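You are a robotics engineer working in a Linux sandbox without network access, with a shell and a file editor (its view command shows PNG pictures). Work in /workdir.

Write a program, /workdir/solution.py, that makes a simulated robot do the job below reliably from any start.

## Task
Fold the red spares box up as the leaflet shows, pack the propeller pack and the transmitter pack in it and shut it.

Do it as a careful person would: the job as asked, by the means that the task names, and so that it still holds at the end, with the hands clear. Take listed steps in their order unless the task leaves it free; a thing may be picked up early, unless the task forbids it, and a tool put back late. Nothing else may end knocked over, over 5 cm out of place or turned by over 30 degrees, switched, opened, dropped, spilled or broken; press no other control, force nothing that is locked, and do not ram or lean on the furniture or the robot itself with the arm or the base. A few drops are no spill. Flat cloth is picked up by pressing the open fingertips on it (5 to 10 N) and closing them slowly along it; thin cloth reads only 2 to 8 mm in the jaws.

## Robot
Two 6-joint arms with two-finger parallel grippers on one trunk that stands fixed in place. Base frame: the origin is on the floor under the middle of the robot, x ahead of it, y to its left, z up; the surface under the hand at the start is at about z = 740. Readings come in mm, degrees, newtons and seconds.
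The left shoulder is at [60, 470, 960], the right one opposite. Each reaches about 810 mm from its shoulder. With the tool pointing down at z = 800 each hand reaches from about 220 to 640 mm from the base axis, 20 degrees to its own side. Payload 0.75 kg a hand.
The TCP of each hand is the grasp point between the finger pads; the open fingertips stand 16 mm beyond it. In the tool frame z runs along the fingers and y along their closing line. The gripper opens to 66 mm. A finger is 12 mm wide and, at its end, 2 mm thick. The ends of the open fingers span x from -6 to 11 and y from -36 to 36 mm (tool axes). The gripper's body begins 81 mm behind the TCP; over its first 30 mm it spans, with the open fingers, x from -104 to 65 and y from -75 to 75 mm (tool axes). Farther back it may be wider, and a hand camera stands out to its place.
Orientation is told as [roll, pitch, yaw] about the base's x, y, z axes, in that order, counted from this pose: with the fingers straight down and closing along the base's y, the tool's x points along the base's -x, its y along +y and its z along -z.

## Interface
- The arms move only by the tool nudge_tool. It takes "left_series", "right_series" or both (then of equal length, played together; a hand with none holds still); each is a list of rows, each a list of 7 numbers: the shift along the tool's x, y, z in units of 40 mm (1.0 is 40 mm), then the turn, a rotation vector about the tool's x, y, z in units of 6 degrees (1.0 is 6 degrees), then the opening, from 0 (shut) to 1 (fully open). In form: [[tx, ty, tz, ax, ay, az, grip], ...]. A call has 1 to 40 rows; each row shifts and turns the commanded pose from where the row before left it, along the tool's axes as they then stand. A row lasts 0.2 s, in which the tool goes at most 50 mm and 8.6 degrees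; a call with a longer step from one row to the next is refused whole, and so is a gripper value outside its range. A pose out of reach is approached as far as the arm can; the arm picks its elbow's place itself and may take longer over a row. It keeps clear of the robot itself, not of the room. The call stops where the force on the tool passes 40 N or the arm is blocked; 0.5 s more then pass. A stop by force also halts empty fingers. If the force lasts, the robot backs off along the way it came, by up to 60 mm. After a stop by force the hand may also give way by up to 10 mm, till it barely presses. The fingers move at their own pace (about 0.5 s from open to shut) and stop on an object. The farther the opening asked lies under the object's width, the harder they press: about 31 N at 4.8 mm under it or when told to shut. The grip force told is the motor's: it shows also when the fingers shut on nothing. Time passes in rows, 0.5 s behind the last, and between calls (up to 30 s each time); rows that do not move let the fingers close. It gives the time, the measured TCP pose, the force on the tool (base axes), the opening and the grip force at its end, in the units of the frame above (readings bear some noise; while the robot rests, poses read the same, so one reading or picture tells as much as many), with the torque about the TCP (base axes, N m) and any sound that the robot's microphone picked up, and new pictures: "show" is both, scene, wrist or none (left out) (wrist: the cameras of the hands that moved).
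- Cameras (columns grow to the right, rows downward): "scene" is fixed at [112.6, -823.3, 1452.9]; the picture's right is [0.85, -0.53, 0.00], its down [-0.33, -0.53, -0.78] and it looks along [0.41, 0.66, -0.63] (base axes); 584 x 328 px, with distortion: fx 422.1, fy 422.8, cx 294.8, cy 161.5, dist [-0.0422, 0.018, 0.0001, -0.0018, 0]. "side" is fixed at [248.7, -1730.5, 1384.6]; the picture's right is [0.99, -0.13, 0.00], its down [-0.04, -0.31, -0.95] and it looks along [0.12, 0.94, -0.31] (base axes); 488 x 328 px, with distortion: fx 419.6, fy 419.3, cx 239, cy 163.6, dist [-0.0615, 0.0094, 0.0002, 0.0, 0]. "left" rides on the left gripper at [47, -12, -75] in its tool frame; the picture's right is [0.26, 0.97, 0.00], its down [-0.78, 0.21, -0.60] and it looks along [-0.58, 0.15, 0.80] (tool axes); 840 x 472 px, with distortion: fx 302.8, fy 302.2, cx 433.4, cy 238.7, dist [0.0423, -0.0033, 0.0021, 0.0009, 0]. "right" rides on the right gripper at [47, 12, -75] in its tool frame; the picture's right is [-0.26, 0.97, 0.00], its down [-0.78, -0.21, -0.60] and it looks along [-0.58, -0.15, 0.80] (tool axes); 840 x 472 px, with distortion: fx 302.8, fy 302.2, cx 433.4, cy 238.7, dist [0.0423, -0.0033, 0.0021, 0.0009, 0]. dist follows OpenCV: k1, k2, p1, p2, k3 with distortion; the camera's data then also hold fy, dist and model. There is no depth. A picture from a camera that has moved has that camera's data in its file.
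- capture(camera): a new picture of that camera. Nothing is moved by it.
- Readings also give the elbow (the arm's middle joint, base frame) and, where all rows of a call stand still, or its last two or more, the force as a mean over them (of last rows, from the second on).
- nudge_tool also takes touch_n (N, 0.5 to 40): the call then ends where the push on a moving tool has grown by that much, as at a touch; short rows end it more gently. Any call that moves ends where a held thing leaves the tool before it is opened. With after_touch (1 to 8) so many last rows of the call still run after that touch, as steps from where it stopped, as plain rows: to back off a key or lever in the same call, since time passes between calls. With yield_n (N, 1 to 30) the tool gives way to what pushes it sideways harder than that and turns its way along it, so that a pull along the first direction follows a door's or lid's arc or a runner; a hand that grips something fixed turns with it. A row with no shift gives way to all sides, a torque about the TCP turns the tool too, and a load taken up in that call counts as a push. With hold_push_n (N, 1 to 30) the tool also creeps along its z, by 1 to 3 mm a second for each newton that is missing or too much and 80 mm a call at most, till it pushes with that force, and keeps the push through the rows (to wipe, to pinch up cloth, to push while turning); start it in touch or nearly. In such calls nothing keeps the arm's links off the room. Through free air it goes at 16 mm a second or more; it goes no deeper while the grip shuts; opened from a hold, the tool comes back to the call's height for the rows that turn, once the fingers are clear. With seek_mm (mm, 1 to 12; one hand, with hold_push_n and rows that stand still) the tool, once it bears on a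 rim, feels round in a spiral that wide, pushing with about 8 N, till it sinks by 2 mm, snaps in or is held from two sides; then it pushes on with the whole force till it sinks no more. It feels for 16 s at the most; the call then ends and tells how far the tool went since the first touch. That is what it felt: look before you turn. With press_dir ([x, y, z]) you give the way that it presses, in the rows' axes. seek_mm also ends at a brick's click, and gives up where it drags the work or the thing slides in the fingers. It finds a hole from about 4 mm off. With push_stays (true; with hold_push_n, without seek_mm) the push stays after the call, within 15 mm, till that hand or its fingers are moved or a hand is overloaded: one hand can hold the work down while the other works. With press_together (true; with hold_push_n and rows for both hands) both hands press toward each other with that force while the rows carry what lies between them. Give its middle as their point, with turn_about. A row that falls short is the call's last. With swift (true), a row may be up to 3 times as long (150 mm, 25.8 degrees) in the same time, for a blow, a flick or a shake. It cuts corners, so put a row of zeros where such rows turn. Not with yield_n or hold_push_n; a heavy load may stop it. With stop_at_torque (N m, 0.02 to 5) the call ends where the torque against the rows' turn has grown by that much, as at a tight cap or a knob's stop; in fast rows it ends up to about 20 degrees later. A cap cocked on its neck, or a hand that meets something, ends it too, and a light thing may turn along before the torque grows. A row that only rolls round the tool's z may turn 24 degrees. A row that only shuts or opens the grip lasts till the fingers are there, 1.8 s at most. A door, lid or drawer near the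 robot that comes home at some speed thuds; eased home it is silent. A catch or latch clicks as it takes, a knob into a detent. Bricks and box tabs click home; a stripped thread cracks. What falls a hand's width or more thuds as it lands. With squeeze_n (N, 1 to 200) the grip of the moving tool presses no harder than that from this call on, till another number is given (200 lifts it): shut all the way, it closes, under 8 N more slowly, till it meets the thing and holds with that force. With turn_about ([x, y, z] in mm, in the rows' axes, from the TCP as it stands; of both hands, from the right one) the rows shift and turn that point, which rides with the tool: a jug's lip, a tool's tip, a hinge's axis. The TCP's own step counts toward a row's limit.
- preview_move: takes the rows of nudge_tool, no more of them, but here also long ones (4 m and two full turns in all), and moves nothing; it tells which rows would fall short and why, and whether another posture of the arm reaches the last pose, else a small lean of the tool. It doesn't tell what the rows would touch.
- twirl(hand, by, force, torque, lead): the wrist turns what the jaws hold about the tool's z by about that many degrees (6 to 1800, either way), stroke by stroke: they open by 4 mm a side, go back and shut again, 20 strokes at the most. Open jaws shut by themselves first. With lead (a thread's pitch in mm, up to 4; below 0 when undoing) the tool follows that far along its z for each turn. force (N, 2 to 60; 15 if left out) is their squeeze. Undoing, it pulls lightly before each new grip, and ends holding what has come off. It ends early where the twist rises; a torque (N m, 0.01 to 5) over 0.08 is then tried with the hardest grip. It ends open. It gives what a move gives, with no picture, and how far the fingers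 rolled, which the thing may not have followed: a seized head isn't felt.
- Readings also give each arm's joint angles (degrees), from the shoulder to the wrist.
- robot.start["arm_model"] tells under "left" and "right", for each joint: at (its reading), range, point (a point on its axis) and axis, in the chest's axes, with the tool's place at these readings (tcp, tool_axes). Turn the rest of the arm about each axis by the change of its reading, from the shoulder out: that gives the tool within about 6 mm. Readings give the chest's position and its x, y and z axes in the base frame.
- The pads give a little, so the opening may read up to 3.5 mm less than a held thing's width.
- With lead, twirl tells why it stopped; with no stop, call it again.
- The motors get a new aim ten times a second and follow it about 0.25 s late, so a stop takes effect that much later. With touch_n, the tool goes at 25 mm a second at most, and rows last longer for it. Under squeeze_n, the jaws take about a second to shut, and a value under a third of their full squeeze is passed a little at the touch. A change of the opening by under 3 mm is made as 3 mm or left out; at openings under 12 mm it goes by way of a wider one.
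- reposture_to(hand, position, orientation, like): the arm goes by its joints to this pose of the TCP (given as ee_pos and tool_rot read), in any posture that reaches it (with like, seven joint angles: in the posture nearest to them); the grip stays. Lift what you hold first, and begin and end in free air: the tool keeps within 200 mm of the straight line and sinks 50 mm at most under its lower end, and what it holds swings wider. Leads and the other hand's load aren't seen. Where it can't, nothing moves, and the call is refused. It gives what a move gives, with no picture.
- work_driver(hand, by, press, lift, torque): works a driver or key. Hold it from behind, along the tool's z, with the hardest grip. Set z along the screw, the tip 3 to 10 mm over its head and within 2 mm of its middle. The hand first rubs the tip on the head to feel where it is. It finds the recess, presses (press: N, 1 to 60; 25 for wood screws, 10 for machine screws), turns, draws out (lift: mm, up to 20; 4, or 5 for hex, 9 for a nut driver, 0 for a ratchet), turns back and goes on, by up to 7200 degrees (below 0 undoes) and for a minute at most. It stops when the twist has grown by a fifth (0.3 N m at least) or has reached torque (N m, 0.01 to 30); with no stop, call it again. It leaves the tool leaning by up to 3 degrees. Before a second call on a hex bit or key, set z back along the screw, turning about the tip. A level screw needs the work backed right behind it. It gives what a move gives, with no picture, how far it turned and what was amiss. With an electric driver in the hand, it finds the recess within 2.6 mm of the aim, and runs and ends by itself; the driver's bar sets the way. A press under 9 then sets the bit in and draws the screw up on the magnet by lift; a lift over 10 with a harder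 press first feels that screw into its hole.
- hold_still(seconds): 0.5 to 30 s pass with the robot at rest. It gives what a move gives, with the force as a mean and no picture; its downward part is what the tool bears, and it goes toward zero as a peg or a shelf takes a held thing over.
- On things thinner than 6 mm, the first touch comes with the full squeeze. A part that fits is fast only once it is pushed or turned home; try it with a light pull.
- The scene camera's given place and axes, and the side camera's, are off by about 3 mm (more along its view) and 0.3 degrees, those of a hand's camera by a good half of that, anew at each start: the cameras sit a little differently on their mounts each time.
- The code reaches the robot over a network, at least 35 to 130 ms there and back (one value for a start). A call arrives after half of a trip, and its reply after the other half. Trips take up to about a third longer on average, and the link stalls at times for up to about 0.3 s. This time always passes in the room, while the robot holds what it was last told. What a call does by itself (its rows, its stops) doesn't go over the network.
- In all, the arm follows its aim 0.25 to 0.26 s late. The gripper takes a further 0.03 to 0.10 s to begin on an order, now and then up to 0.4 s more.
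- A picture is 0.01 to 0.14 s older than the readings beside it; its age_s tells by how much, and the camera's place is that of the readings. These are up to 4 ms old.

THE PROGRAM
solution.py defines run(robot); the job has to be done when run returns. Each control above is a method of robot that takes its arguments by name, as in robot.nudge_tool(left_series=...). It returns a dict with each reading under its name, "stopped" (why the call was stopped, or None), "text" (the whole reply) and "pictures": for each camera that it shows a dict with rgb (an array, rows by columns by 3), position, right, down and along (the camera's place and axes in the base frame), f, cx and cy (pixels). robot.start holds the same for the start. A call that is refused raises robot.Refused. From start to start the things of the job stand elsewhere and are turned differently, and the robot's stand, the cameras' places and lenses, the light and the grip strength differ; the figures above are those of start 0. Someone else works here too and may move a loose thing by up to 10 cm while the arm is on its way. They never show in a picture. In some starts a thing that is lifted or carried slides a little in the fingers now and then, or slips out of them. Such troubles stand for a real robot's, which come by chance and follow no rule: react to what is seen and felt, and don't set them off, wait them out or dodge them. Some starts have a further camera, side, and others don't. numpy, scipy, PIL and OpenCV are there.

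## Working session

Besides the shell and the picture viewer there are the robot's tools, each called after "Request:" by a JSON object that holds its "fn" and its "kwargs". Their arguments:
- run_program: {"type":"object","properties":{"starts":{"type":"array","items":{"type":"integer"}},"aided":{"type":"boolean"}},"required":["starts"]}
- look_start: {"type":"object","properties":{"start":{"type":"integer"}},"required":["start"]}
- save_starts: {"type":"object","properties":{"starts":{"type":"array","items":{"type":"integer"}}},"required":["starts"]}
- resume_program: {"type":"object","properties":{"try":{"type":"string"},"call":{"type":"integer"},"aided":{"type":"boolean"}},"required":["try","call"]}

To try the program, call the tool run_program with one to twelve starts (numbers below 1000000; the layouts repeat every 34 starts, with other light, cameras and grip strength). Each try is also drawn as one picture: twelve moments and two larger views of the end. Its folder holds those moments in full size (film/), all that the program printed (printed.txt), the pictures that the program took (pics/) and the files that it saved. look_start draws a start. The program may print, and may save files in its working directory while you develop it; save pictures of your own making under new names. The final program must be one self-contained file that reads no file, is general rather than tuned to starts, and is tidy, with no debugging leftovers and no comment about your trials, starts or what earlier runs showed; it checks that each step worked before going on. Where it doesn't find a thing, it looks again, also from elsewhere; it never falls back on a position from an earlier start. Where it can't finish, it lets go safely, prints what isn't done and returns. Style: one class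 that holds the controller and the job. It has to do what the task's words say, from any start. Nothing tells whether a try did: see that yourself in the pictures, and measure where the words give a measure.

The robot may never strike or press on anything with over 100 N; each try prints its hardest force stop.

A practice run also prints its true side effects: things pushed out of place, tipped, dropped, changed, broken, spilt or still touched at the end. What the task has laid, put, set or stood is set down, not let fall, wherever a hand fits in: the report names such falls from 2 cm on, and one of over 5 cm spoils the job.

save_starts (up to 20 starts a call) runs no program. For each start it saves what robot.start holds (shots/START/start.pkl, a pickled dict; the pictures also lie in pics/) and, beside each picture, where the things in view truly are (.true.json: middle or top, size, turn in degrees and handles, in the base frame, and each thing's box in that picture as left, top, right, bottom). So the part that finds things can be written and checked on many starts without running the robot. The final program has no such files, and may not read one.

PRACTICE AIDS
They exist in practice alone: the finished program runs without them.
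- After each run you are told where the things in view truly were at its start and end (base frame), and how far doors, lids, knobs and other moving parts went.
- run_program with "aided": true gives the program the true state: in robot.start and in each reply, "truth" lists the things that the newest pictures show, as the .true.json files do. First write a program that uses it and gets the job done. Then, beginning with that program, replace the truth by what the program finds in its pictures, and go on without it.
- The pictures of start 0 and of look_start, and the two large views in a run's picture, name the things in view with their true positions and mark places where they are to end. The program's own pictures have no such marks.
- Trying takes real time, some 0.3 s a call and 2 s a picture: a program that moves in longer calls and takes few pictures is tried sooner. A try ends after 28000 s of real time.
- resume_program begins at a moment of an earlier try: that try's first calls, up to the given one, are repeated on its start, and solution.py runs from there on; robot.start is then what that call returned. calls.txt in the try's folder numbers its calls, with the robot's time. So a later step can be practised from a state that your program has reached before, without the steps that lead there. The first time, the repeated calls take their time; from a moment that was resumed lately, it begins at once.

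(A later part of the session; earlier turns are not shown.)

```bash
cd /workdir; cat src/d_carry.py src/e_folds.py
```

```text
    # ---- moving the box ----

    def press(self, hand, point, R, force, gap):
        """Sets the fingertips on the card at a point and presses it onto the table."""
        self.approach(hand, 80, point + 12 * UP, R, TIP + vec(5, 0, 0), gap)
        self.go(hand, dict(tip=point + 2 * UP), dict(push=-force * UP), step=5)

    def hold(self, hand, y, lean=35, force=19, gap=50):
        """Holds the box down on its middle line."""
        self.press(hand, self.world(0, y, 0), self.attitude(-90 * SIGN[hand], -lean * SIGN[hand]), force, gap)

    def withdraw(self, hand, y=200):
        """Lifts a hand off the box and takes it back toward its own end."""
        s = SIGN[hand]
        self.rise(hand)
        self.travel(hand, vec(self.place[0], self.place[1] - s * y, TABLE + 140), tool_axes(90 * s, 20 * s))

    def furthest(self, y, heading):
        """The largest x at which the box, so placed, stays clear of the leaflet's stand."""
        return min(self.room(b, 60) - a for a, b in np.vstack(footprint(vec(0, y, heading), self.angles))) - 15

    def slide(self, target):
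        """Slides the box with the right hand."""
        shift = vec(*(target - self.place[:2]), 0)
        shift *= 1 + min(.08, 5 / np.linalg.norm(shift))
        self.press(RIGHT, self.world(0, 35, 0), tool_axes(90, 20), 10, OPEN)
        self.go(RIGHT, dict(push=4 * unit(shift) - 10 * UP), dict(tip=self.goal(RIGHT)['tip'] + shift), dict(push=-10 * UP), step=10)
        self.place = vec(*target, self.place[2])
        self.rise(RIGHT)

    def swing(self, angle):
        """Turns the box with a fingertip of each hand, drawing it back where it would meet the leaflet."""
        path = [self.place]
        for heading in self.place[2] + np.linspace(0, angle, 9)[1:]:
            path.append(vec(min(path[-1][0], self.furthest(self.place[1], heading + angle / 8)), self.place[1], heading))
        frames, tracks = panel_frames(self.place, self.angles), {}
        for name in 'base', 'inner wall', 'lid', *[name for name in PANELS if 'ear' in name]:
            middle = PANELS[name].outline.mean(axis=0)
            if frames[name][0][2, 2] > cos(6):
                tracks[name] = np.array([vec(*placed(middle, place), TABLE) for place in path])
        self.withdraw(RIGHT, 260)
        plans = {}
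        for hand in HANDS:
            s = SIGN[hand]
            track = min(tracks.values(), key=lambda track: (s * track[:, 1]).max() + 2 * max(280 - track[:, 0].min(), 0))
            leans = [tool_axes(90 * s, lean * s) for lean in (15, 28, 40)]
            self.press(hand, track[0], min(leans, key=lambda R: sum(np.linalg.norm(shortfall(hand, p, R)) for p in track)), 10, 0)
            plans[hand] = [dict(tip=b + 2 * UP, push=3 * unit(b - a + 1e-6) - 10 * UP) for a, b in zip(track, track[1:])]
            plans[hand].append(dict(push=-10 * UP))
        self.move(plans, step=8)
        self.place = path[-1]
        self.rise(*HANDS)
        self.withdraw(LEFT, 310)

    def carry(self, x, y):
        """Brings the box to a place, with its lid to the right."""
        self.rise(*HANDS)
        self.travel(LEFT, vec(370, max(y, self.place[1]) + 270, TABLE + 150), tool_axes(-90, -15))
        for _ in range(12):
            self.look(RIGHT, {}, (0, 95, -90, -12, 0))
            angle = (405 - self.place[2]) % 360 - 225
            straight = abs(angle) < 5
            target = vec(min(x if straight else self.place[0], self.furthest(y, self.place[2])), y)
            if (np.abs(target - self.place[:2]) > ((8, 12) if straight else 50)).any():
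                self.slide(target)
            elif not straight:
                self.swing(np.clip(angle, -45, 45))
            else:
                self.station = self.place
                return
        raise Setback('the box does not follow the hands')

    def review(self, hand, unsure, *viewpoints):
        """Looks at the creases being worked, and brings the box back if it has left the place it was carried to."""
        self.look(hand, unsure, *viewpoints)
        if (np.abs(self.place - self.station) > (25, 20, 8)).any():
            self.carry(*self.station[:2])
            self.withdraw(RIGHT, 260)
            self.look(hand, unsure, *viewpoints)

    def working_x(self, side, y):
        """Where the box leaves the hand room at its near or far edge, between the trunk and the leaflet."""
        foot = self.room(y, 200)
        return min(385, foot - 170) if side == 'far' else float(np.clip(foot - 165, 396, 440))

    # ---- folding ----

    def crease(self, name, along):
        """For a panel of the flat part: its outward direction, its width, and its points (out from the crease, up)."""
        panel = PANELS[name]
        foot = self.world(*(panel.hinge * (1, 1, 0) + along * np.abs(panel.out[[1, 0, 2]])))
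        out = self.axes() @ panel.out
        return out, ((panel.outline - panel.hinge[:2]) @ panel.out[:2]).max(), lambda r, z: foot + r * out + z * UP

    def across(self, hand, name, lean, tilt):
        """Tool axes with the fingers closing across a crease, tilted toward the panel's free edge."""
        x, y, _ = PANELS[name].out
        return self.attitude(-90 * SIGN[hand], -lean * SIGN[hand], tilt * x) if x else self.attitude(180, tilt * y)

    def pinch(self, hand, name, along, again, top=28):
        """Starts a flat panel: one finger pins the card behind the crease, the other bears on the edge and tips it up."""
        arm, (out, width, point) = self.arms[hand], self.crease(name, along)
        tilted = partial(self.across, hand, name, 0)
        outer, inner = (partial(finger, tilted(0), way) for way in (out, -out))
        squeeze, weight = (19, 27) if again else (14, 25)

        def distance():
            return (self.tip(hand) - point(0, 0)) @ out

        def tip_up(tilt, more=0.0, **options):
            self.go(hand, dict(R=tilted(tilt), push=arm.push - more * UP), twist=3, rest=False, **options)

        self.approach(hand, 80, point(width + 6, 8), tilted(-5), outer(OPEN))
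        self.go(hand, dict(tip=point(width + 6, -3)), dict(push=-2 * UP), step=4, rest=False)
        arm.level = arm.level - np.clip(self.local(self.tip(hand))[2], -4, 4) * UP
        for inward in 3, 8, 12:
            self.go(hand, dict(tip=point(width - inward, 0)), step=3, rest=False)
            if distance() < width - 1.5:
                break
        self.go(hand, dict(tip=point(distance() - 1, 0), R=tilted(-1.7), push=-20 * UP), step=3)
        edge = distance()
        self.go(hand, dict(tip=point(edge, 0), at=outer(OPEN - 2), gap=width + 1), squeeze_n=10)
        self.go(hand, dict(tip=point(edge - arm.gap, CARD), at=inner(arm.gap), R=tilted(-.7), push=arm.push - 3 * out),
                dict(R=tilted(2)), twist=3, rest=False)
        tip_up(3, np.clip(weight - arm.force[2], -6, 6))
        tip_up(4, np.clip(weight - arm.force[2], -6, 6), squeeze_n=squeeze)
        tip_up(14)
        for tilt in np.linspace(14, top, 3)[1:]:
            tip_up(tilt, np.clip(22 - np.linalg.norm(arm.force), -10, 0))
        arm.at, arm.grip = inner(arm.gap), arm.gap
        pinned = self.goal(hand)['tip']
        self.go(hand, dict(push=-2 * UP), dict(gap=OPEN, at=inner(OPEN), push=STILL), {}, {},
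                dict(tip=pinned + 12 * UP + 3 * out), dict(tip=point(width + 8, 45), at=outer(OPEN), R=tilted(0)),
                dict(tip=point(width + 8, 100)))
        self.angles[name] = 12

    def sweep(self, name, along, top, back, stiffness, press=0, tilt=-6, held=19):
        """The right hand's outer finger takes a raised panel round to `top`, and lets it return to `back`.

        With `press` it bears on the panel there for a while, which sets the crease. The left hand holds the box.
        """
        out, width, point = self.crease(name, along)
        R, start = self.across(RIGHT, name, 20, tilt), self.angles[name]

        def at_angle(angle, load=1.0):
            radial, forward_ = out * cos(angle) + UP * sin(angle), angle + np.interp(angle, [120, 150, 180], [0, 15, 0])
            radius = width - 1 - 3 * ramp(angle, start, start + 15) - 6 * ramp(angle, 70, 100)
            tip = point(0, CARD / 2) + radius * radial + CARD / 2 * (out * sin(angle) - UP * cos(angle))
            tip[2] = max(tip[2] - 12 * (1 - ramp(angle, 70, 100)), TABLE + 3)
            force = stiffness * ramp(angle, start - 10, 135) + ((press - stiffness) * ramp(angle, 135, top) if press else 0)
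            gap = 60 - 30 * ramp(angle, 40, 90)
            return dict(tip=tip, R=R, gap=gap, at=finger(R, out, gap), push=load * force * (UP * cos(forward_) - out * sin(forward_)))

        def follow(waypoints):
            self.move({RIGHT: waypoints, LEFT: [dict(push=-held * UP - w['push'] * (1, 1, 0)) for w in waypoints]}, step=8)

        first = at_angle(start, 0)
        self.approach(RIGHT, 70, first['tip'] + (9 + 14 * ramp(start, 20, 60)) * out, R, first['at'], first['gap'])
        follow([at_angle(angle) for angle in np.linspace(start, top, int((top - start) / 7) + 2)])
        if press:
            last = at_angle(top)
            for _ in range(3):
                short = (self.tip(RIGHT) - last['tip'])[2]
                if short < 1.5:
                    break
                last['push'] = last['push'] - .6 * min(short, 5) * UP
                follow([last])
            self.call('hold_still', seconds=6)
        last = at_angle(back, 0)
        follow([at_angle(angle, .4 * (angle > 130)) for angle in np.linspace(top, back, 8)[1:]]
               + [dict(last, tip=last['tip'] + 8 * out + 45 * UP)])
        self.angles[name] = top * (.59 if press else .48)

    def fold_side(self, side):
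        """Creases a side until it stands by itself."""
        name, s, top = side + ' side', 1 if side == 'near' else -1, 152
        unsure = {name: (-3, 120), side + ' front ear': (-60, 15), side + ' back ear': (-60, 15)}
        self.carry(self.working_x(side, -130), -80)
        for attempt in range(9):
            self.review(RIGHT, unsure, (-10 * s, 95, -90, -12, 0), (95 * s, 70, -90, -20, -5 * s))
            angle = self.angles[name]
            if angle >= 85:
                return
            if angle < 9:
                self.pinch(RIGHT, name, 50, attempt > 0)
                continue
            self.withdraw(RIGHT, 110)
            self.hold(LEFT, -55)
            if angle < 40:
                self.sweep(name, 48, 105, 60, 4.5)
            else:
                self.sweep(name, 48, top, 88, 4.5, press=12)
                self.angles.update({f'{side} {end} ear': -24 for end in ('front', 'back')})
                top = min(top + 4, 160)
            self.withdraw(LEFT)
        raise Setback(f'the {name} does not stay up')

    def bend_ear(self, hand, side, name, top):
        """Grips an ear and swings it in, well past square, so that it stays square."""
        sx, sy = 1 if side == 'near' else -1, SIGN[hand]

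        def at_angle(angle, x=86.5):
            return dict(tip=self.world(sx * (x - 46 * sin(angle)), sy * (78.2 + 46 * cos(angle)), 33),
                        R=self.attitude(sx * sy * (90 + max(angle, -12))))

        start = float(np.clip(self.angles[name], -25, 90))
        self.approach(hand, 70, gap=60, **at_angle(start, 86.5 + 45 / np.tan(np.radians(np.clip(self.angles[side + ' side'], 60, 100)))))
        self.go(hand, dict(gap=0), {}, {}, at_angle(start))
        if self.arms[hand].gap > .8:
            self.go(hand, *map(at_angle, np.linspace(start, top, int((top - start) / 7) + 2)), step=10, twist=7)
            self.call('hold_still', seconds=6)
            self.go(hand, *map(at_angle, np.linspace(top, 85, 9)), twist=7, rest=False)
            self.angles[name] = 86
        self.go(hand, dict(gap=24), {}, dict(tip=self.goal(hand)['tip'] + 70 * UP))

    def fold_ears(self, hand):
        """Folds in the two ears at a hand's end of the box, while the other hand holds it."""
        end, other, s = ('front', RIGHT, -1) if hand == LEFT else ('back', LEFT, 1)
        names, tops = {side: f'{side} {end} ear' for side in ('far', 'near')}, dict.fromkeys(('far', 'near'), 150.5 - 1.5 * s)
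        unsure = dict.fromkeys(names.values(), (-60, 120))
        self.carry(370, -20 * s)
        self.withdraw(other)
        for _ in range(4):
            self.review(hand, unsure, *[(x, 80 * s, -90 * s, -12 * s, 0) for x in (-45, 45)])
            open_sides = [side for side, name in names.items() if self.angles[name] < 82]
            if not open_sides:
                self.withdraw(hand)
                return
            self.withdraw(hand)
            self.hold(other, -122 * s, lean=36, force=14)
            for side in open_sides:
                self.bend_ear(hand, side, names[side], tops[side])
                tops[side] = min(tops[side] + 4, 160)
            self.withdraw(other)
        raise Setback(f'the {end} ears do not stay in')

    def roll_over(self, path):
        """Takes the left hand's inner finger along (Y from the front crease, Z, lean, gap, push along Y, push up)."""
        waypoints = []
        for y, z, lean, gap, forth, up in path:
            R = self.attitude(180, lean)
            waypoints.append(dict(tip=self.world(0, y - 81.5, z), R=R, gap=gap, at=finger(R, self.axes()[:, 1], gap),
                                  push=self.axes() @ vec(0, forth, up)))
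        self.go(LEFT, *waypoints, step=7, twist=3, rest=False)

    def raise_front(self, creased):
        """With the box held, raises the front wall and bends the wall's top over by bearing close to its crease.

        At first a finger goes under the inner wall's edge; once that is `creased`, the fingers straddle the walls.
        """
        self.withdraw(LEFT)
        self.hold(RIGHT, 38, lean=24, force=16, gap=8)
        if creased:
            self.approach(LEFT, 60, self.world(0, -175, 50), self.attitude(180, 45), gap=34)
            self.roll_over([(-50, 52, 45, 34, 0, 0), (-12, 58, 45, 32, 1, 0), (5, 60, 45, 32, 2, 0), (20, 56, 42, 31, 2, -2),
                            (18, 48, 30, 25, 0, -7), (15, 41, 18, 21, -2, -9)])
        else:
            self.approach(LEFT, 60, self.world(0, -199, 4), self.attitude(180, 42), gap=0)
            self.roll_over([(-106, 3, 42, 0, 0, 0), (-98, 17, 43, 0, 0, 0), (-80, 34, 45, 0, 1, 1), (-61, 50, 45, 0, 1, 1),
                            (-42, 66, 43, 15, 1, 1), (-22, 72, 40, 35, 2, 0), (-6, 71, 36, 42, 3, 0),
                            (6, 68, 32, 44, 7, -4), (12, 65, 28, 44, 7, -6), (16, 59, 24, 44, 4, -8),
                            (19, 53, 21, 44, 0, -9), (19, 45, 18, 44, -2, -9)])
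        self.go(RIGHT, dict(push=STILL), dict(tip=self.world(0, 50, 70)), dict(tip=self.world(0, 170, 120)))

    def clamp_front(self, creased):
        """Takes the inner wall down, squeezes it against the front wall and leans it until its tabs click home."""
        wide = [(25, 39, 12, 40, 0, -5), (27, 31, 4, 35, 0, -4), (25, 23, -3, 30, 0, -3), (20, 21, -4, 23, 0, -1)]
        self.roll_over(wide * (not creased) + [(14, 22, -4, 17, 0, 0), (9, 22, -4, 11, 0, 0), (5, 22, -3, 0, 0, 0)])
        for squeeze in 200, 12, 200:
            self.set_gap(LEFT, 0, squeeze_n=squeeze)
        for lean in -8, -13, -18, -22, -26:
            if self.heard.count('click') < 2:
                self.go(LEFT, dict(R=self.attitude(180, lean)), twist=2)
        self.set_gap(LEFT, 50)
        self.rise(LEFT)
        self.angles.update(LOCKED_FRONT)

    def fold_front(self):
        """Folds the front wall up, and the wall's top and the inner wall over the ears, until both tabs have clicked."""
        unsure = {'front wall': (-3, 100), 'wall top': (-3, 100), 'inner wall': (-3, 115)}
        self.carry(335, -62)
        self.withdraw(RIGHT)
        for attempt in range(7):
            y = -130 if self.angles['front wall'] < 45 else -70
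            self.review(LEFT, unsure, (0, y, 90, 12, 0), (30, y + 20, 180, 15 - (y + 130) * .4, -20))
            wall, over = self.angles['front wall'], self.angles['wall top'] + self.angles['inner wall']
            if wall > 75 and over > 150 and self.heard.count('click') >= 2:
                self.angles.update(LOCKED_FRONT)
                return
            if wall + over < 7:
                self.pinch(LEFT, 'inner wall', 0, attempt > 0, top=34)
            else:
                self.raise_front(over > 70)
                self.clamp_front(over > 70)
        raise Setback('the front wall does not lock')

    def fold_wing(self, side):
        """Creases a wing of the lid until it stands square by itself."""
        name, s, top = side + ' wing', 1 if side == 'near' else -1, 156
        self.carry(self.working_x(side, -170), 50)
        for attempt in range(9):
            self.review(RIGHT, {name: (-3, 120)}, (0, 260, -90, -8, 0), (95 * s, 240, -90, -18, -5 * s))
            angle = self.angles[name]
            if angle >= 89:
                return
            if angle < 9:
                self.pinch(RIGHT, name, 228, attempt > 0)
                continue
            self.withdraw(RIGHT, 300)
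            self.hold(LEFT, 152, force=16)
            if angle < 40:
                self.sweep(name, 243, 105, 60, 5)
            else:
                self.sweep(name, 243, top, 90, 5, press=6)
                top = min(top + 4, 164)
            self.withdraw(LEFT, 60)
        raise Setback(f'the {name} does not stay up')

    def fold_flap(self):
        """Creases the flap only so far that it will spring against the front wall and keep the lid shut."""
        self.carry(385, 50)
        for attempt in range(7):
            self.review(RIGHT, {'flap': (-3, 90)}, (0, 290, -90, -8, 0), (30, 270, 180, -5, -20))
            if self.angles['flap'] >= 42:
                return
            if self.angles['flap'] < 9:
                self.pinch(RIGHT, 'flap', 0, attempt > 0)
                continue
            self.withdraw(RIGHT, 320)
            self.hold(LEFT, 152, force=16)
            self.sweep('flap', 0, 105, 60, 5, tilt=-20)
            self.withdraw(LEFT, 60)
        raise Setback('the flap does not stay up')
```

```bash
cd /workdir; cat src/f_lid.py src/g_packs.py src/h_job.py; cat dev/tail.py; cat /tmp/w.py /tmp/f0.py /tmp/f1.py
```

```text
    # ---- the back wall and the lid ----

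    def on_lid(self, wall, lid, r, depth=2.0, x=0.0):
        """The point r along the lid and `depth` out from its middle plane, for angles of the back wall and the lid."""
        both = wall + lid
        return self.world(x, 81.5 + 51 * cos(wall) + r * cos(both) + depth * sin(both),
                          CARD / 2 + 51 * sin(wall) + r * sin(both) - depth * cos(both))

    def hold_rim(self):
        """The left hand holds the box down by the top of its front wall."""
        self.approach(LEFT, 55, self.world(0, -78.5, 62), self.attitude(180, 48), gap=0)
        self.go(LEFT, dict(tip=self.world(0, -78.5, 54)), dict(push=-16 * UP), step=4)

    def leave_rim(self):
        self.go(LEFT, dict(push=STILL), dict(tip=self.world(0, -112, 62)), dict(tip=self.world(0, -135, 130), R=self.attitude(180, 35)), step=12)

    def lift_lid(self):
        """Lifts the lid off the table by its near wing, so that a finger can get under it."""
        def at_share(share):
            return dict(tip=self.on_lid(60 * share, 12 * share, 83, -18, 80), R=self.attitude(-90, 40 * share - 15))

        self.approach(RIGHT, 80, gap=40, **at_share(0))
        self.set_gap(RIGHT, 0, squeeze_n=15)
        if self.arms[RIGHT].gap > .8:
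            self.go(RIGHT, *map(at_share, (.25, .5, .75, 1)), step=10, twist=4)
            self.call('hold_still', seconds=4)
            self.go(RIGHT, at_share(.8), at_share(.6), rest=False)
            self.angles['back wall'] = 21
        self.go(RIGHT, dict(gap=30), {}, {}, dict(tip=self.goal(RIGHT)['tip'] + self.axes() @ vec(0, -10, 70)), squeeze_n=200)

    def raise_lid(self, gap):
        """The right hand gets under the lid's edge and pushes it up until the back wall stands square."""
        wall, lid = self.angles['back wall'], self.angles['lid']
        R, under = self.attitude(180, -55), self.axes() @ vec(0, -cos(59), -sin(59)) * 40
        self.travel(RIGHT, self.world(0, 350, 230), self.attitude(180, -35), gap=0)
        self.go(RIGHT, dict(tip=self.on_lid(wall, lid, 153) + under + 45 * self.axes()[:, 1] + 15 * UP, R=R),
                dict(tip=self.on_lid(wall, lid, 153) + under + 22 * self.axes()[:, 1]), free=True)
        shares = np.linspace(0, 1, 4)
        self.go(RIGHT, *[dict(tip=self.on_lid(wall + (50 - wall) * t, lid + (4 - lid) * t, 153) + under) for t in shares],
                dict(tip=self.on_lid(65, 8, 110)), self.behind_lid(80, 10, 80, -55, gap / 3), self.behind_lid(90, 15, 61, -54, gap), step=10)

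    def behind_lid(self, wall, lid, r, lean, gap=OPEN):
        """The waypoint at which the right hand's upper finger bears on the outside of the lid."""
        R = self.attitude(180, lean)
        return dict(tip=self.on_lid(wall, lid, r), R=R, gap=gap, at=finger(R, -self.axes()[:, 1], gap))

    def look_at_lid(self):
        """Gives the angles of the back wall and the lid."""
        self.withdraw(RIGHT, 340)
        self.review(LEFT, {'back wall': (-3, 96), 'lid': (-6, 99)}, (0, 0, 90, 25, 0), (40, 40, 180, 20, -25))
        return self.angles['back wall'], self.angles['lid']

    def fold_back(self):
        """Creases the back wall; it springs back to a slant, which leaves the box open for the packs."""
        for _ in range(6):
            wall, lid = self.look_at_lid()
            if wall >= 33:
                return
            self.hold_rim()
            if wall + lid < 13:
                self.lift_lid()
            else:
                self.raise_lid(0)
                self.call('hold_still', seconds=6)
                self.go(RIGHT, dict(tip=self.on_lid(70, 10, 90)), dict(tip=self.on_lid(50, 4, 120)), dict(tip=self.world(0, 300, 150)), step=10)
                self.angles.update({'back wall': 42, 'lid': 0})
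            self.leave_rim()
        raise Setback('the back wall does not stay up')

    def round_corner(self, ajar, flap, reach, depth=CARD / 2, force=0.0):
        """Waypoints at which the left hand spans the lid's front corner, one finger on the lid and one on the flap.

        The lid is `ajar` degrees from shut, the flap is bent by `flap`, and the finger is `reach` down the flap.
        """
        slope, back = flap - ajar, self.axes()[:, 1]
        upper = self.on_lid(90, 90 - ajar, 128)
        lower = self.on_lid(90, 90 - ajar, 153.1, 0) + self.axes() @ vec(0, -reach * cos(slope) - depth * sin(slope),
                                                                         -reach * sin(slope) + depth * cos(slope))
        span = (upper - lower) @ self.axes()
        R, gap = self.attitude(180, np.degrees(np.arctan2(span[2], span[1]))), min(np.linalg.norm(span), OPEN)
        return {LEFT: [dict(tip=upper, R=R, gap=gap, at=finger(R, back, gap), push=force * back)], RIGHT: [dict(push=-force * back)]}

    def bring_lid_over(self):
        """Brings the lid over, bends the flap in behind the front wall and presses the lid down."""
        self.hold_rim()
        self.raise_lid(OPEN)
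        self.go(RIGHT, *[self.behind_lid(90, lid, 60, lean) for lid, lean in ((30, -50), (45, -45), (55, -40), (62, -35))], step=8)
        self.leave_rim()
        self.go(LEFT, dict(tip=self.world(0, -110, 175), R=self.attitude(180, 15), gap=OPEN), *self.round_corner(42, 55, 40, 8)[LEFT], step=12)
        for stage in ((30, 55, 38, 6), (24, 56, 34), (24, 75, 32, 1.4, 1), (24, 95, 32, 1.4, 1.7), (23, 115, 32, 1.4, 2.5),
                      (14, 110, 28, 1.4, 2.5), (13, 85, 24), (12, 50, 24)):
            self.move(self.round_corner(*stage), step=5)
        R = self.attitude(180, 10)
        for ajar, force in (12, 0), (5, 0), (-.5, 2):
            self.go(LEFT, dict(tip=self.on_lid(90, 90 - ajar, 130), R=R, gap=OPEN, at=finger(R, self.axes()[:, 1], OPEN), push=-force * UP), step=6)
        self.call('hold_still', seconds=6)
        self.go(RIGHT, dict(tip=self.goal(RIGHT)['tip'] + self.axes() @ vec(0, 15, 40)), dict(tip=self.world(0, 150, 150)), step=10)
        self.go(LEFT, dict(tip=self.world(0, -50, 110), push=STILL), step=10)
        self.angles.update({'back wall': 90, 'lid': 91, 'flap': 88})

    def shut(self):
        """Shuts the lid until it stays shut with the hands off."""
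        for _ in range(4):
            wall, lid = self.look_at_lid()
            if wall > 82 and wall + lid > 175:
                return
            self.bring_lid_over()
        raise Setback('the lid does not stay shut')

    # ---- the packs ----

    def outline(self, name, place=None):
        """Points round the edge of a pack."""
        corners = placed(rectangle(PACKS[name]), self.packs[name] if place is None else place)
        return np.vstack([np.linspace(a, b, 12) for a, b in zip(corners, np.roll(corners, 1, axis=0))])

    def along_pack(self, tip, heading, like=0.0):
        """Upright tool axes along a heading, the way round that leaves the left wrist's last joint nearest to `like`."""
        def awkwardness(R):
            roll = inverse(LEFT, tip - R @ TIP, R)[5]
            return abs(roll - like) + 999 * (abs(roll) > 160)

        return min((tool_axes(heading + half) for half in (0, 180)), key=awkwardness)

    def in_box(self, point):
        return (np.abs(self.local(vec(*point[:2], 0))[:2]) < (85, 78)).all()

    def find_pack(self, name):
        """Looks at a pack closely, and all over the table if it is not where it was."""
        for across in 0, -110, 110:
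            if name in self.packs:
                spot = vec(*self.packs[name][:2], TABLE)
                attitudes = tool_axes(-90, -8), self.along_pack(spot, self.packs[name][2])
                views = [self.view_from(LEFT, spot - 190 * R[:, 2] + 15 * R[:, 0], R) for R in attitudes]
                if self.spot_pack(name, views, spot[:2], CARD * self.in_box(spot)):
                    return
                del self.packs[name]
            self.spot_pack(name, self.overview([LEFT], across))
        raise Setback(f'the {name} is nowhere to be seen')

    def drag_pack(self, name):
        """Draws a pack toward the left shoulder with the fingertips."""
        spot = vec(*self.packs[name][:2], TABLE + PACK_HEIGHT)
        out = (spot - shoulder(LEFT)) * (1, 1, 0)
        shift = -unit(out) * max(np.linalg.norm(out) - 520, 60)
        frame = about(2, np.degrees(np.arctan2(out[1], out[0])))
        R = min((tool_axes(0, 0, tilt, frame) for tilt in (15, 25, 35, 42, 48)), key=lambda R: np.linalg.norm(shortfall(LEFT, spot, R)))
        self.press(LEFT, spot, R, 5, 20)
        self.go(LEFT, dict(push=2 * unit(shift) - 5 * UP), dict(tip=self.goal(LEFT)['tip'] + shift, R=tool_axes(0, 0, 10, frame)),
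                dict(push=-5 * UP), step=10, twist=3)
        self.packs[name] = self.packs[name] + shift
        self.rise(LEFT)

    def take_pack(self, name):
        """Grips a pack across its middle, drawing it within reach first if need be; gives the tool's axes."""
        for _ in range(6):
            self.find_pack(name)
            spot = vec(*self.packs[name][:2], TABLE + 5)
            R = self.along_pack(spot, self.packs[name][2])
            if shortfall(LEFT, spot, R).any() or spot[0] > self.room(spot[1], 100) - 70:
                self.drag_pack(name)
                continue
            self.approach(LEFT, 70, spot + 28 * UP, R)
            self.go(LEFT, dict(tip=spot), step=8)
            self.set_gap(LEFT, 0, 7, squeeze_n=20)
            if abs(self.arms[LEFT].gap - PACKS[name][1] + 1) < 5:
                return R
            self.set_gap(LEFT, OPEN, squeeze_n=200)
            self.rise(LEFT)
        raise Setback(f'the {name} cannot be gripped')

    def move_pack(self, name, place, height):
        """Takes a pack, carries it at a height and sets it down at a place; if that goes wrong it puts the pack back."""
        R = self.take_pack(name)
        origin, spot = self.goal(LEFT)['tip'], vec(*place[:2], TABLE + 5 + CARD * self.in_box(place))
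        try:
            self.go(LEFT, dict(tip=origin + height * UP), step=12)
            self.travel(LEFT, spot + height * UP, self.along_pack(spot, place[2], self.arms[LEFT].aim[5]), 0, 20)
            self.go(LEFT, dict(tip=spot + 8 * UP), step=10)
            self.go(LEFT, dict(tip=spot - UP), step=3)
        except Setback:
            if self.arms[LEFT].gap > PACKS[name][1] - 6:
                self.rise(LEFT, height=130)
                self.jump(LEFT, origin + 125 * UP, R)
                self.go(LEFT, dict(tip=origin), step=10)
            raise
        self.packs[name] = place
        self.set_gap(LEFT, PACKS[name][1] + 9, squeeze_n=200)
        self.rise(LEFT)

    def clear_table(self):
        """Lays the packs to the left of where the folding goes on."""
        self.stand_by(RIGHT)
        for _ in range(6):
            astray = [name for name in PACKS if name not in self.packs or self.outline(name)[:, 1].min() < 245]
            if not astray:
                return
            for name in PACKS.keys() - self.packs.keys():
                self.find_pack(name)
            name = min(astray, key=lambda name: np.linalg.norm(self.packs[name][:2] - shoulder(LEFT)[:2]))
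            others = self.outline(next(other for other in PACKS if other != name))

            def merit(place):
                gap = np.linalg.norm(self.outline(name, place)[:, None] - others, axis=2).min()
                return min(gap, 45) + .1 * abs(place[0] - 445) - .03 * abs(place[0] - self.packs[name][0])

            self.move_pack(name, max((vec(x, 290, 0) for x in np.linspace(305, 565, 14)
                                      if abs(x - 435) <= 132 - PACKS[name][0] / 2), key=merit), 26)
            self.find_pack(name)
        raise Setback('the packs stay in the way')

    def pack(self, name, y):
        """Lays a pack in the box, across it at y."""
        for _ in range(5):
            self.look_at_lid()
            self.find_pack(name)
            if all(self.in_box(point) for point in self.outline(name)):
                return
            self.move_pack(name, vec(*self.world(0, y, 0)[:2], self.place[2]), 68)
        raise Setback(f'the {name} does not lie in the box')

    # ---- the job ----

    def go_home(self):
        for hand in HANDS:
            self.jump(hand, vec(340, -SIGN[hand] * 270, TABLE + 300), tool_axes(0))

    def let_go(self):
        """Opens the fingers a little and takes both hands straight up, then apart."""
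        for action in ([partial(self.set_gap, hand, min(self.arms[hand].gap + 12, OPEN), squeeze_n=200) for hand in HANDS]
                       + [partial(self.rise, hand, height=200) for hand in HANDS] + [self.go_home]):
            try:
                action()
            except Setback as setback:
                print(f'While letting go: {setback}')

    def prepare(self):
        """Lays the blank where both hands reach it, and calibrates the arms there."""
        self.carry(self.working_x('far', -130), -80)
        self.calibrate(8)

    def steps(self):
        """The job in the leaflet's order."""
        return [('find the blank', self.survey),
                ('lay the packs aside', self.clear_table),
                ('bring the blank within reach', self.prepare),
                ('fold the far side', partial(self.fold_side, 'far')),
                ('fold the near side', partial(self.fold_side, 'near')),
                ('fold the back ears', partial(self.fold_ears, RIGHT)),
                ('fold the front ears', partial(self.fold_ears, LEFT)),
                ('fold and lock the front wall', self.fold_front),
                ('fold the far wing', partial(self.fold_wing, 'far')),
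                ('fold the near wing', partial(self.fold_wing, 'near')),
                ('fold the flap', self.fold_flap),
                ('fold the back wall', self.fold_back),
                ('pack the propeller pack', partial(self.pack, 'propeller pack', -24)),
                ('pack the transmitter pack', partial(self.pack, 'transmitter pack', 36)),
                ('shut the lid', self.shut)]

    def persist(self, text, step):
        """Does a step, letting go and beginning it again after a setback; False if it keeps failing."""
        for _ in range(4):
            try:
                step()
                return True
            except (Setback, ValueError, ArithmeticError) as setback:
                print(f'Setback in "{text}": {setback}')
                self.let_go()
        return False

    def run(self):
        steps = self.steps()
        for done, (text, step) in enumerate(steps):
            if not self.persist(text, step):
                print('Not done: ' + ', '.join(text for text, _ in steps[done:]) + '.')
                return
        self.let_go()
        print('The box is folded, packed and shut.')


def run(robot):
    BoxPacker(robot).run()


# ======== dev harness ========
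import sys, pickle, glob, time, traceback
from scipy.spatial import cKDTree
np.set_printoptions(suppress=True, precision=1, linewidth=220)
TRUE = {'right side':'near side','left side':'far side','right front ear':'near front ear','left front ear':'far front ear','right back ear':'near back ear','left back ear':'far back ear','right lid wing':'near wing','left lid wing':'far wing','lid flap':'flap'}
SH = {n:''.join(w[0] for w in n.split()) if n not in ('lid','flap','far wing') else {'far wing':'fwi'}.get(n,n) for n in CREASES}
def _box(x,y,z,d=6):
    g=[np.linspace(a,b,max(2,int(abs(b-a)/d)+1)) for a,b in (x,y,z)]; P=np.stack(np.meshgrid(*g,indexing='ij'),-1); m=np.ones(P.shape[:3],bool); m[1:-1,1:-1,1:-1]=False
    return P[m]
_BODY={h:np.vstack([_box((-22,22),(-76,76),(-70,-82)),_box((-32,28),(-76,76),(-82,-100)),_box((-35,20),(-20,20),(-100,-125)),_box((-100,-60),(-27,27),(-88,-128)),_box((-60,-35),(-15,15),(-105,-122)),
      _box((20,62),(SIGN[h]*2,SIGN[h]*22),(-67,-86)),_box((-35,32),(-33,33),(-125,-225))]) for h in HANDS}
_F={}
def cloud(h,q,g):
    p,R,ax,pt=forward(h,q); g=int(round(g))
    if g not in _F:
        out=[]
        for z in np.arange(16.8,-70,-4):
            f=lambda v:np.interp(-z,[-16.8,35,50,70],v); x0,x1,y0,y1=f([-2.8,-23,-28,-20]),f([7.3,22,28,20]),f([0,4,5,6]),f([1.3,24,27,27])
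            for s in (1,-1): out.append(_box((x0,x1),(s*(g/2+y0),s*(g/2+y1)),(z,z),4))
        _F[g]=np.unique(np.vstack(out),axis=0)
    d=unit(pt[3]-pt[2]); a=unit(np.cross(d,UP)); b=np.cross(d,a)
    fore=np.array([pt[2]+d*t+(a*cos(w)+b*sin(w))*(38 if t>200 else 30) for t in range(0,301,10) for w in range(0,360,30)])
    return np.vstack([p+_F[g]@R.T,p+_BODY[h]@R.T,fore])
LAST=[None]; _fit=fit_box
def fit_box(*a):
    LAST[0]=_fit(*a); return LAST[0]
class Dev(BoxPacker):
    def __init__(s,robot):
        s.T={}; s.n=0; s.views=[]; s.t0=time.process_time(); sys.stdout=s.out=open('o.txt','w',buffering=1); super().__init__(robot)
    def read(s,r):
        super().read(r); s.fresh=set()
        for t in r.get('truth',[]):
            n=t['name'].replace('red spares ','').replace('box ',''); n=TRUE.get(n,n); s.T[n]=t; s.fresh.add(n)
        for k in r:
            if 'reach' in k or k=='heard': print('   !',s.n,k[:22],str(r[k])[:110])
        if r.get('stopped'): print('   ! STOP',s.n,r['stopped'][:110],[f.name for f in traceback.extract_stack()[-9:-4]])
    def call(s,control,**a):
        s.n+=1; r=super().call(control,**a)
        if control!='capture':
            for h in HANDS:
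                if np.linalg.norm(r.get(h+'_contact_force',0))>33: print(f'   ! {s.n} F{h[0]}',vec(*r[h+'_contact_force']),[f.name for f in traceback.extract_stack()[-6:-3]])
            c={h:cloud(h,A.q+s.errors[h][:6],A.gap) for h,A in s.arms.items()}
            d=cKDTree(c[LEFT]).query(c[RIGHT],distance_upper_bound=60)[0].min()
            if d<8: print(f'   ! {s.n} HH{d:.0f}',[f.name for f in traceback.extract_stack()[-7:-3]])
        return r
    def true_place(s):
        b=s.T['box']; return vec(*b['centre'][:2],b['yaw'])
    def ang(s,n): return s.T.get(n,{}).get('now',np.nan)
    def err(s):
        if 'box' not in s.T: return ''
        e=s.place-s.true_place(); e[2]=wrap(e[2]); return f'e{e}'+(f" t{s.T['box']['tilt']}" if s.T['box'].get('tilt') else '')
    def snapshot(s,hand):
        v=super().snapshot(hand); v.n=s.n; v.rgb=s.reply['pictures'][hand]['rgb']
        s.views.append(dict(n=s.n,hand=hand,reply={k:x for k,x in s.reply.items() if k not in ('pictures','text')},pic={k:x for k,x in s.reply['pictures'][hand].items() if k!='rgb'},
                            errors=dict(s.errors),place=s.place.copy(),angles=dict(s.angles),T=dict(s.T),arms={h:(A.q.copy(),A.gap) for h,A in s.arms.items()}))
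        return v
    def learn(s,view):
        ok=super().learn(view)
        if s.verbose or not ok: print(' learn',view.n,view.hand[0],ok,f'{LAST[0].agree.sum()}/{len(LAST[0].agree)}',s.errors[view.hand][:9],s.err())
        return ok
    verbose=False
    def track(s,views,ranges):
        s.views[-1]['track']=([v.n for v in views],ranges); ok=super().track(views,ranges); names=set(ranges)
        print(' see',views[-1].n,views[-1].hand[0],'' if ok else 'FAILED',f'{LAST[0].agree.sum()}/{len(LAST[0].agree)}',s.place,s.err(),' '.join(f'{SH[n]}={s.angles[n]:.0f}/{s.ang(n):.0f}' for n in CREASES if n in names or n in s.fresh and abs(s.angles[n]-s.ang(n))>4))
        return ok
    def spot_pack(s,name,views,*a,**k):
        ok=super().spot_pack(name,views,*a,**k); t=s.T.get(name); e=''
        if ok and t: e=s.packs[name]-vec(*t['centre'][:2],t['yaw']); e[2]=wrap(e[2],180)
        print(' pack',views[-1].n,name[:4],s.packs[name] if ok else 'NOT FOUND',e); return ok
    def jump(s,hand,tip,R):
        if s.n>3: print('   jump',s.n,hand,[f.name for f in traceback.extract_stack()[-5:-1]])
        super().jump(hand,tip,R)
    def pinch(s,hand,name,*a,**k):
        super().pinch(hand,name,*a,**k); print(f' pinch {s.n} level {s.arms[hand].level[2]:.1f}')
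    def mark(s,name):
        pickle.dump({k:v for k,v in vars(s).items() if k not in ('robot','out','views','reply','t0')},open(f'cp_{name}.pkl','wb')); print(f'== {name} at call {s.n} t={s.reply.get("t")} cpu={time.process_time()-s.t0:.0f}')
    def load(s,run,name):
        vars(s).update(pickle.load(open(glob.glob(f'/workdir/runs/{run}*/cp_{name}.pkl')[0],'rb')))
    def save(s): pickle.dump(s.views,open('views.pkl','wb'))
def whole(s,first=0):
    for k,(text,step) in enumerate(s.steps()):
        if k<first: continue
        if not s.persist(text,step): break
        s.mark(str(k))
def run(robot):
    s=Dev(robot)
    try: script(s)
    except Setback as e: print('SETBACK',s.n,e)
    except Exception: traceback.print_exc(file=sys.stdout)
    s.save()
def script(s): whole(s)
def spy(s,split=True):
    ro=s.roll_over; sg=s.set_gap; go=s.go
    def log(tag):
        R=s.pose(LEFT)[1]; z=s.axes().T@R[:,2]
        print(f"  {s.n} {tag} tip{np.round(s.local(s.tip(LEFT))+vec(0,81.5,0))[1:]} l{np.degrees(np.arctan2(z[1],-z[2])):.0f} g{s.arms[LEFT].gap:.1f}/{s.reply['left_grip_force']:.0f} F{np.round(s.arms[LEFT].force@s.axes())[1:]} fw{s.ang('front wall'):.0f} wt{s.ang('wall top'):.0f} iw{s.ang('inner wall'):.0f}",s.err())
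    def roll(path):
        if not split: ro(path); log('roll')
        elif len(path)==6:
            for w in path: ro([w]); log(str(w[:2]))
        elif len(path)>9:
            ro(path[:5]); log('5')
            for w in path[5:]: ro([w]); log(str(w[:2]))
        else:
            ro(path); log("down")
    def gap(*a,**k): sg(*a,**k); log('gap')
    def go2(h,*w,**k):
        go(h,*w,**k)
        if k.get('twist')==2: log('lean')
    s.roll_over=roll; s.set_gap=gap; s.go=go2
FRONT={'front wall': (-3, 100), 'wall top': (-3, 100), 'inner wall': (-3, 115)}
def restart(s,run,cp):
    s.load(run,cp); s.read(s.robot.start); s.go_home(); s.snapshot(LEFT); s.place=s.true_place(); s.station=s.place
def spy(s,split=True):
    ro=s.roll_over; sg=s.set_gap; go=s.go
    def log(tag):
        R=s.pose(LEFT)[1]; z=s.axes().T@R[:,2]
        print(f"  {s.n} {tag} tip{np.round(s.local(s.tip(LEFT))+vec(0,81.5,0))[1:]} l{np.degrees(np.arctan2(z[1],-z[2])):.0f} g{s.arms[LEFT].gap:.1f}/{s.reply['left_grip_force']:.0f} F{np.round(s.arms[LEFT].force@s.axes())[1:]} fw{s.ang('front wall'):.0f} wt{s.ang('wall top'):.0f} iw{s.ang('inner wall'):.0f}",s.err())
    def roll(path):
        if not split: ro(path); log('roll')
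        elif len(path)==6:
            for w in path: ro([w]); log(str(w[:2]))
        elif len(path)>9:
            ro(path[:5]); log('5')
            for w in path[5:]: ro([w]); log(str(w[:2]))
        else:
            ro(path); log("down")
    def gap(*a,**k): sg(*a,**k); log('gap')
    def go2(h,*w,**k):
        go(h,*w,**k)
        if k.get('twist')==2: log('lean')
    s.roll_over=roll; s.set_gap=gap; s.go=go2
FRONT={'front wall': (-3, 100), 'wall top': (-3, 100), 'inner wall': (-3, 115)}
def restart(s,run,cp):
    s.load(run,cp); s.read(s.robot.start); s.go_home(); s.snapshot(LEFT); s.place=s.true_place(); s.station=s.place
def script(s):
    restart(s,'060_start3','6'); s.angles['inner wall']=12; spy(s); s.withdraw(RIGHT)
    s.look(LEFT,FRONT,(0, -130, 90, 12, 0), (30, -110, 180, 15, -20))
    s.raise_front(False); s.heard='click click'; s.clamp_front(False); s.heard=s.heard[11:]
    s.fold_front()
```

```bash
cd /workdir; cat dev/replay.py dev/sub.py dev/cond.py l.sh; ls runs | tail -30; nproc
```

```text
"""offline replay of saved views: from replay import *; R=Replay('052')"""
import sys,glob,pickle,importlib,copy
sys.path.insert(0,'/workdir/dev')
from progdev import *
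from PIL import Image
class Fake:
    Refused=KeyError
    def __init__(s,start): s.start=start
class Replay:
    def __init__(s,run,cls=BoxPacker):
        s.dir=sorted(glob.glob(f'/workdir/runs/{run}*'))[0]; s.recs=pickle.load(open(s.dir+'/views.pkl','rb')); s.by={r['n']:r for r in s.recs}
        s.files=sorted(glob.glob(s.dir+'/pics/*.png')); s.files=[f for f in s.files if not f.split('/')[-1].startswith('000_')][-len(s.recs):]
        s.b=cls(Fake(pickle.load(open('/workdir/shots/0/start.pkl','rb')))); s.cache={}
    def view(s,n):
        if n not in s.cache:
            r=s.by[n]; b=s.b; k=s.recs.index(r) if False else [x['n'] for x in s.recs].index(n)
            rgb=np.array(Image.open(s.files[k]).convert('RGB')); b.errors=r['errors']
            b.robot.capture=lambda camera:dict(r['reply'],pictures={camera:dict(r['pic'],rgb=rgb)})
            for h,(q,g) in r['arms'].items(): b.arms[h].q=q; b.arms[h].gap=g; b.arms[h].read=forward(h,q)[:2]
            v=b.snapshot(r['hand']); v.rgb=rgb; v.n=n; v.rec=r; s.cache[n]=v
        return s.cache[n]
    def truth(s,n):
        T=s.by[n]['T']; b=T['box']; return vec(*b['centre'][:2],b['yaw']),{c:T.get(c,{}).get('now',0.) for c in CREASES}
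    def tracks(s): return [(r['n'],*r['track']) for r in s.recs if 'track' in r]
def overlay(v,place,angles,scale=.5,reach=None):
    pic=v.rec['pic']; K=np.array([[v.focal[0],0,v.centre[0]],[0,v.focal[1],v.centre[1]],[0,0,1]])
    im=cv2.undistort(v.rgb[...,::-1].copy(),K,np.array(pic['dist'],float)); im[v.clear==0]//=2
    fr=panel_frames(place,angles); P=edge_points(fr); px,d=pixels_of(v,P); vis=draw_box(v,fr,px)[1]>d-6
    for p in px[vis&(d>40)]: cv2.circle(im,tuple(np.int32(np.clip(p,-99,9999))),1,(255,255,0),-1)
    if reach:
        ids,nm,tg,good=match_edges(v,fr,reach)
        for i,t,g in zip(ids,tg,good): cv2.line(im,tuple(np.int32(px[i])),tuple(np.int32(t)),(0,255,0) if g else (0,255,255),2)
    cv2.putText(im,str(v.n),(5,460),0,1,(255,255,255),2)
    return cv2.resize(im,None,fx=scale,fy=scale,interpolation=cv2.INTER_AREA)
def sheet(ims,cols,name='a'):
    ims=list(ims)
    while len(ims)%cols: ims.append(0*ims[0])
    cv2.imwrite(f'/workdir/view/{name}.png',np.vstack([np.hstack(ims[k:k+cols]) for k in range(0,len(ims),cols)]))
def sub(p,*pairs):
    p='/workdir/'+p; s=open(p).read()
    for a,b in pairs:
        assert s.count(a)==1,(p,a,s.count(a)); s=s.replace(a,b)
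    open(p,'w').write(s)
def between(p,start,end,new):
    p='/workdir/'+p; s=open(p).read(); i=s.index(start); j=s.index(end,i+1) if end else len(s)
    open(p,'w').write(s[:i]+new+s[j:])
import sys,re
full=sys.argv[1] if len(sys.argv)>1 else ''; buf=[]; k=0
def flush(tag):
    global buf
    if full and str(k) in full.split(','): print('\n'.join(l[:170] for l in buf)); print(tag)
    else:
        out=[]; last=None
        for l in buf:
            if l.startswith(' see'):
                m=re.match(r' see (\d+) (\w) (FAILED)? ?(\d+)/(\d+) \[(.*?)\] e\[(.*?)\](.*)',l); e=[float(x) for x in m[7].split()] if m else [0,0,0]
                if not m: out.append(l[:60]); continue
                a=[x for x in m[8].split()]; keep=[]
                for x in a:
                    mm=re.match(r'(\w+)=(-?\d+)/(-?\d+|nan)',x)
                    if not mm: keep.append(x)
                    elif mm[3]=='nan' or abs(int(mm[2])-int(mm[3]))>4: keep.append(x)
                    elif abs(int(mm[3]))>3: keep.append(mm[1]+mm[3])
                t=' '.join(keep)+(' FAILED' if m[3] else '')+(f' e{e}' if max(abs(e[0]),abs(e[1]))>6 or abs(e[2])>2 else '')
                out.append('.' if t==last or not t else t); last=t
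            elif l.startswith(' pack'):
                m=re.search(r'\] \[(.*?)\]',l); e=[abs(float(x)) for x in m[1].split()] if m else [9]
                out.append(l.split()[2][0] if max(e)<6 else l.strip())
            elif l.startswith(' pinch'): out.append('p'+l.split()[-1])
            else: out.append(re.sub(r"[\[\]',]",'',l.strip())[:150])
        print(tag,' | '.join(out))
    buf=[]
for l in sys.stdin:
    l=l.rstrip()
    if l.startswith('=='): w=l.split(); flush(f'{w[1]}@{w[4]}'); k+=1
    else: buf.append(l)
if buf: flush('end')
#!/bin/bash
# l.sh run [pattern] : condensed logs
for d in /workdir/runs/$1*; do echo "#### $(basename $d)"; grep -v "^ learn" $d/o.txt | python3 /workdir/dev/cond.py "$2"; done
056_start0
056_start17
056_start3
056_start7
057_start0
057_start3
057_start7
058_start3
059_start0
059_start11
059_start19
059_start20
059_start3
059_start32
059_start5
060_start0
060_start1
060_start11
060_start13
060_start2
060_start20
060_start22
060_start25
060_start3
060_start31
060_start32
060_start4
061_start3
062_start3
063_start3
2
```

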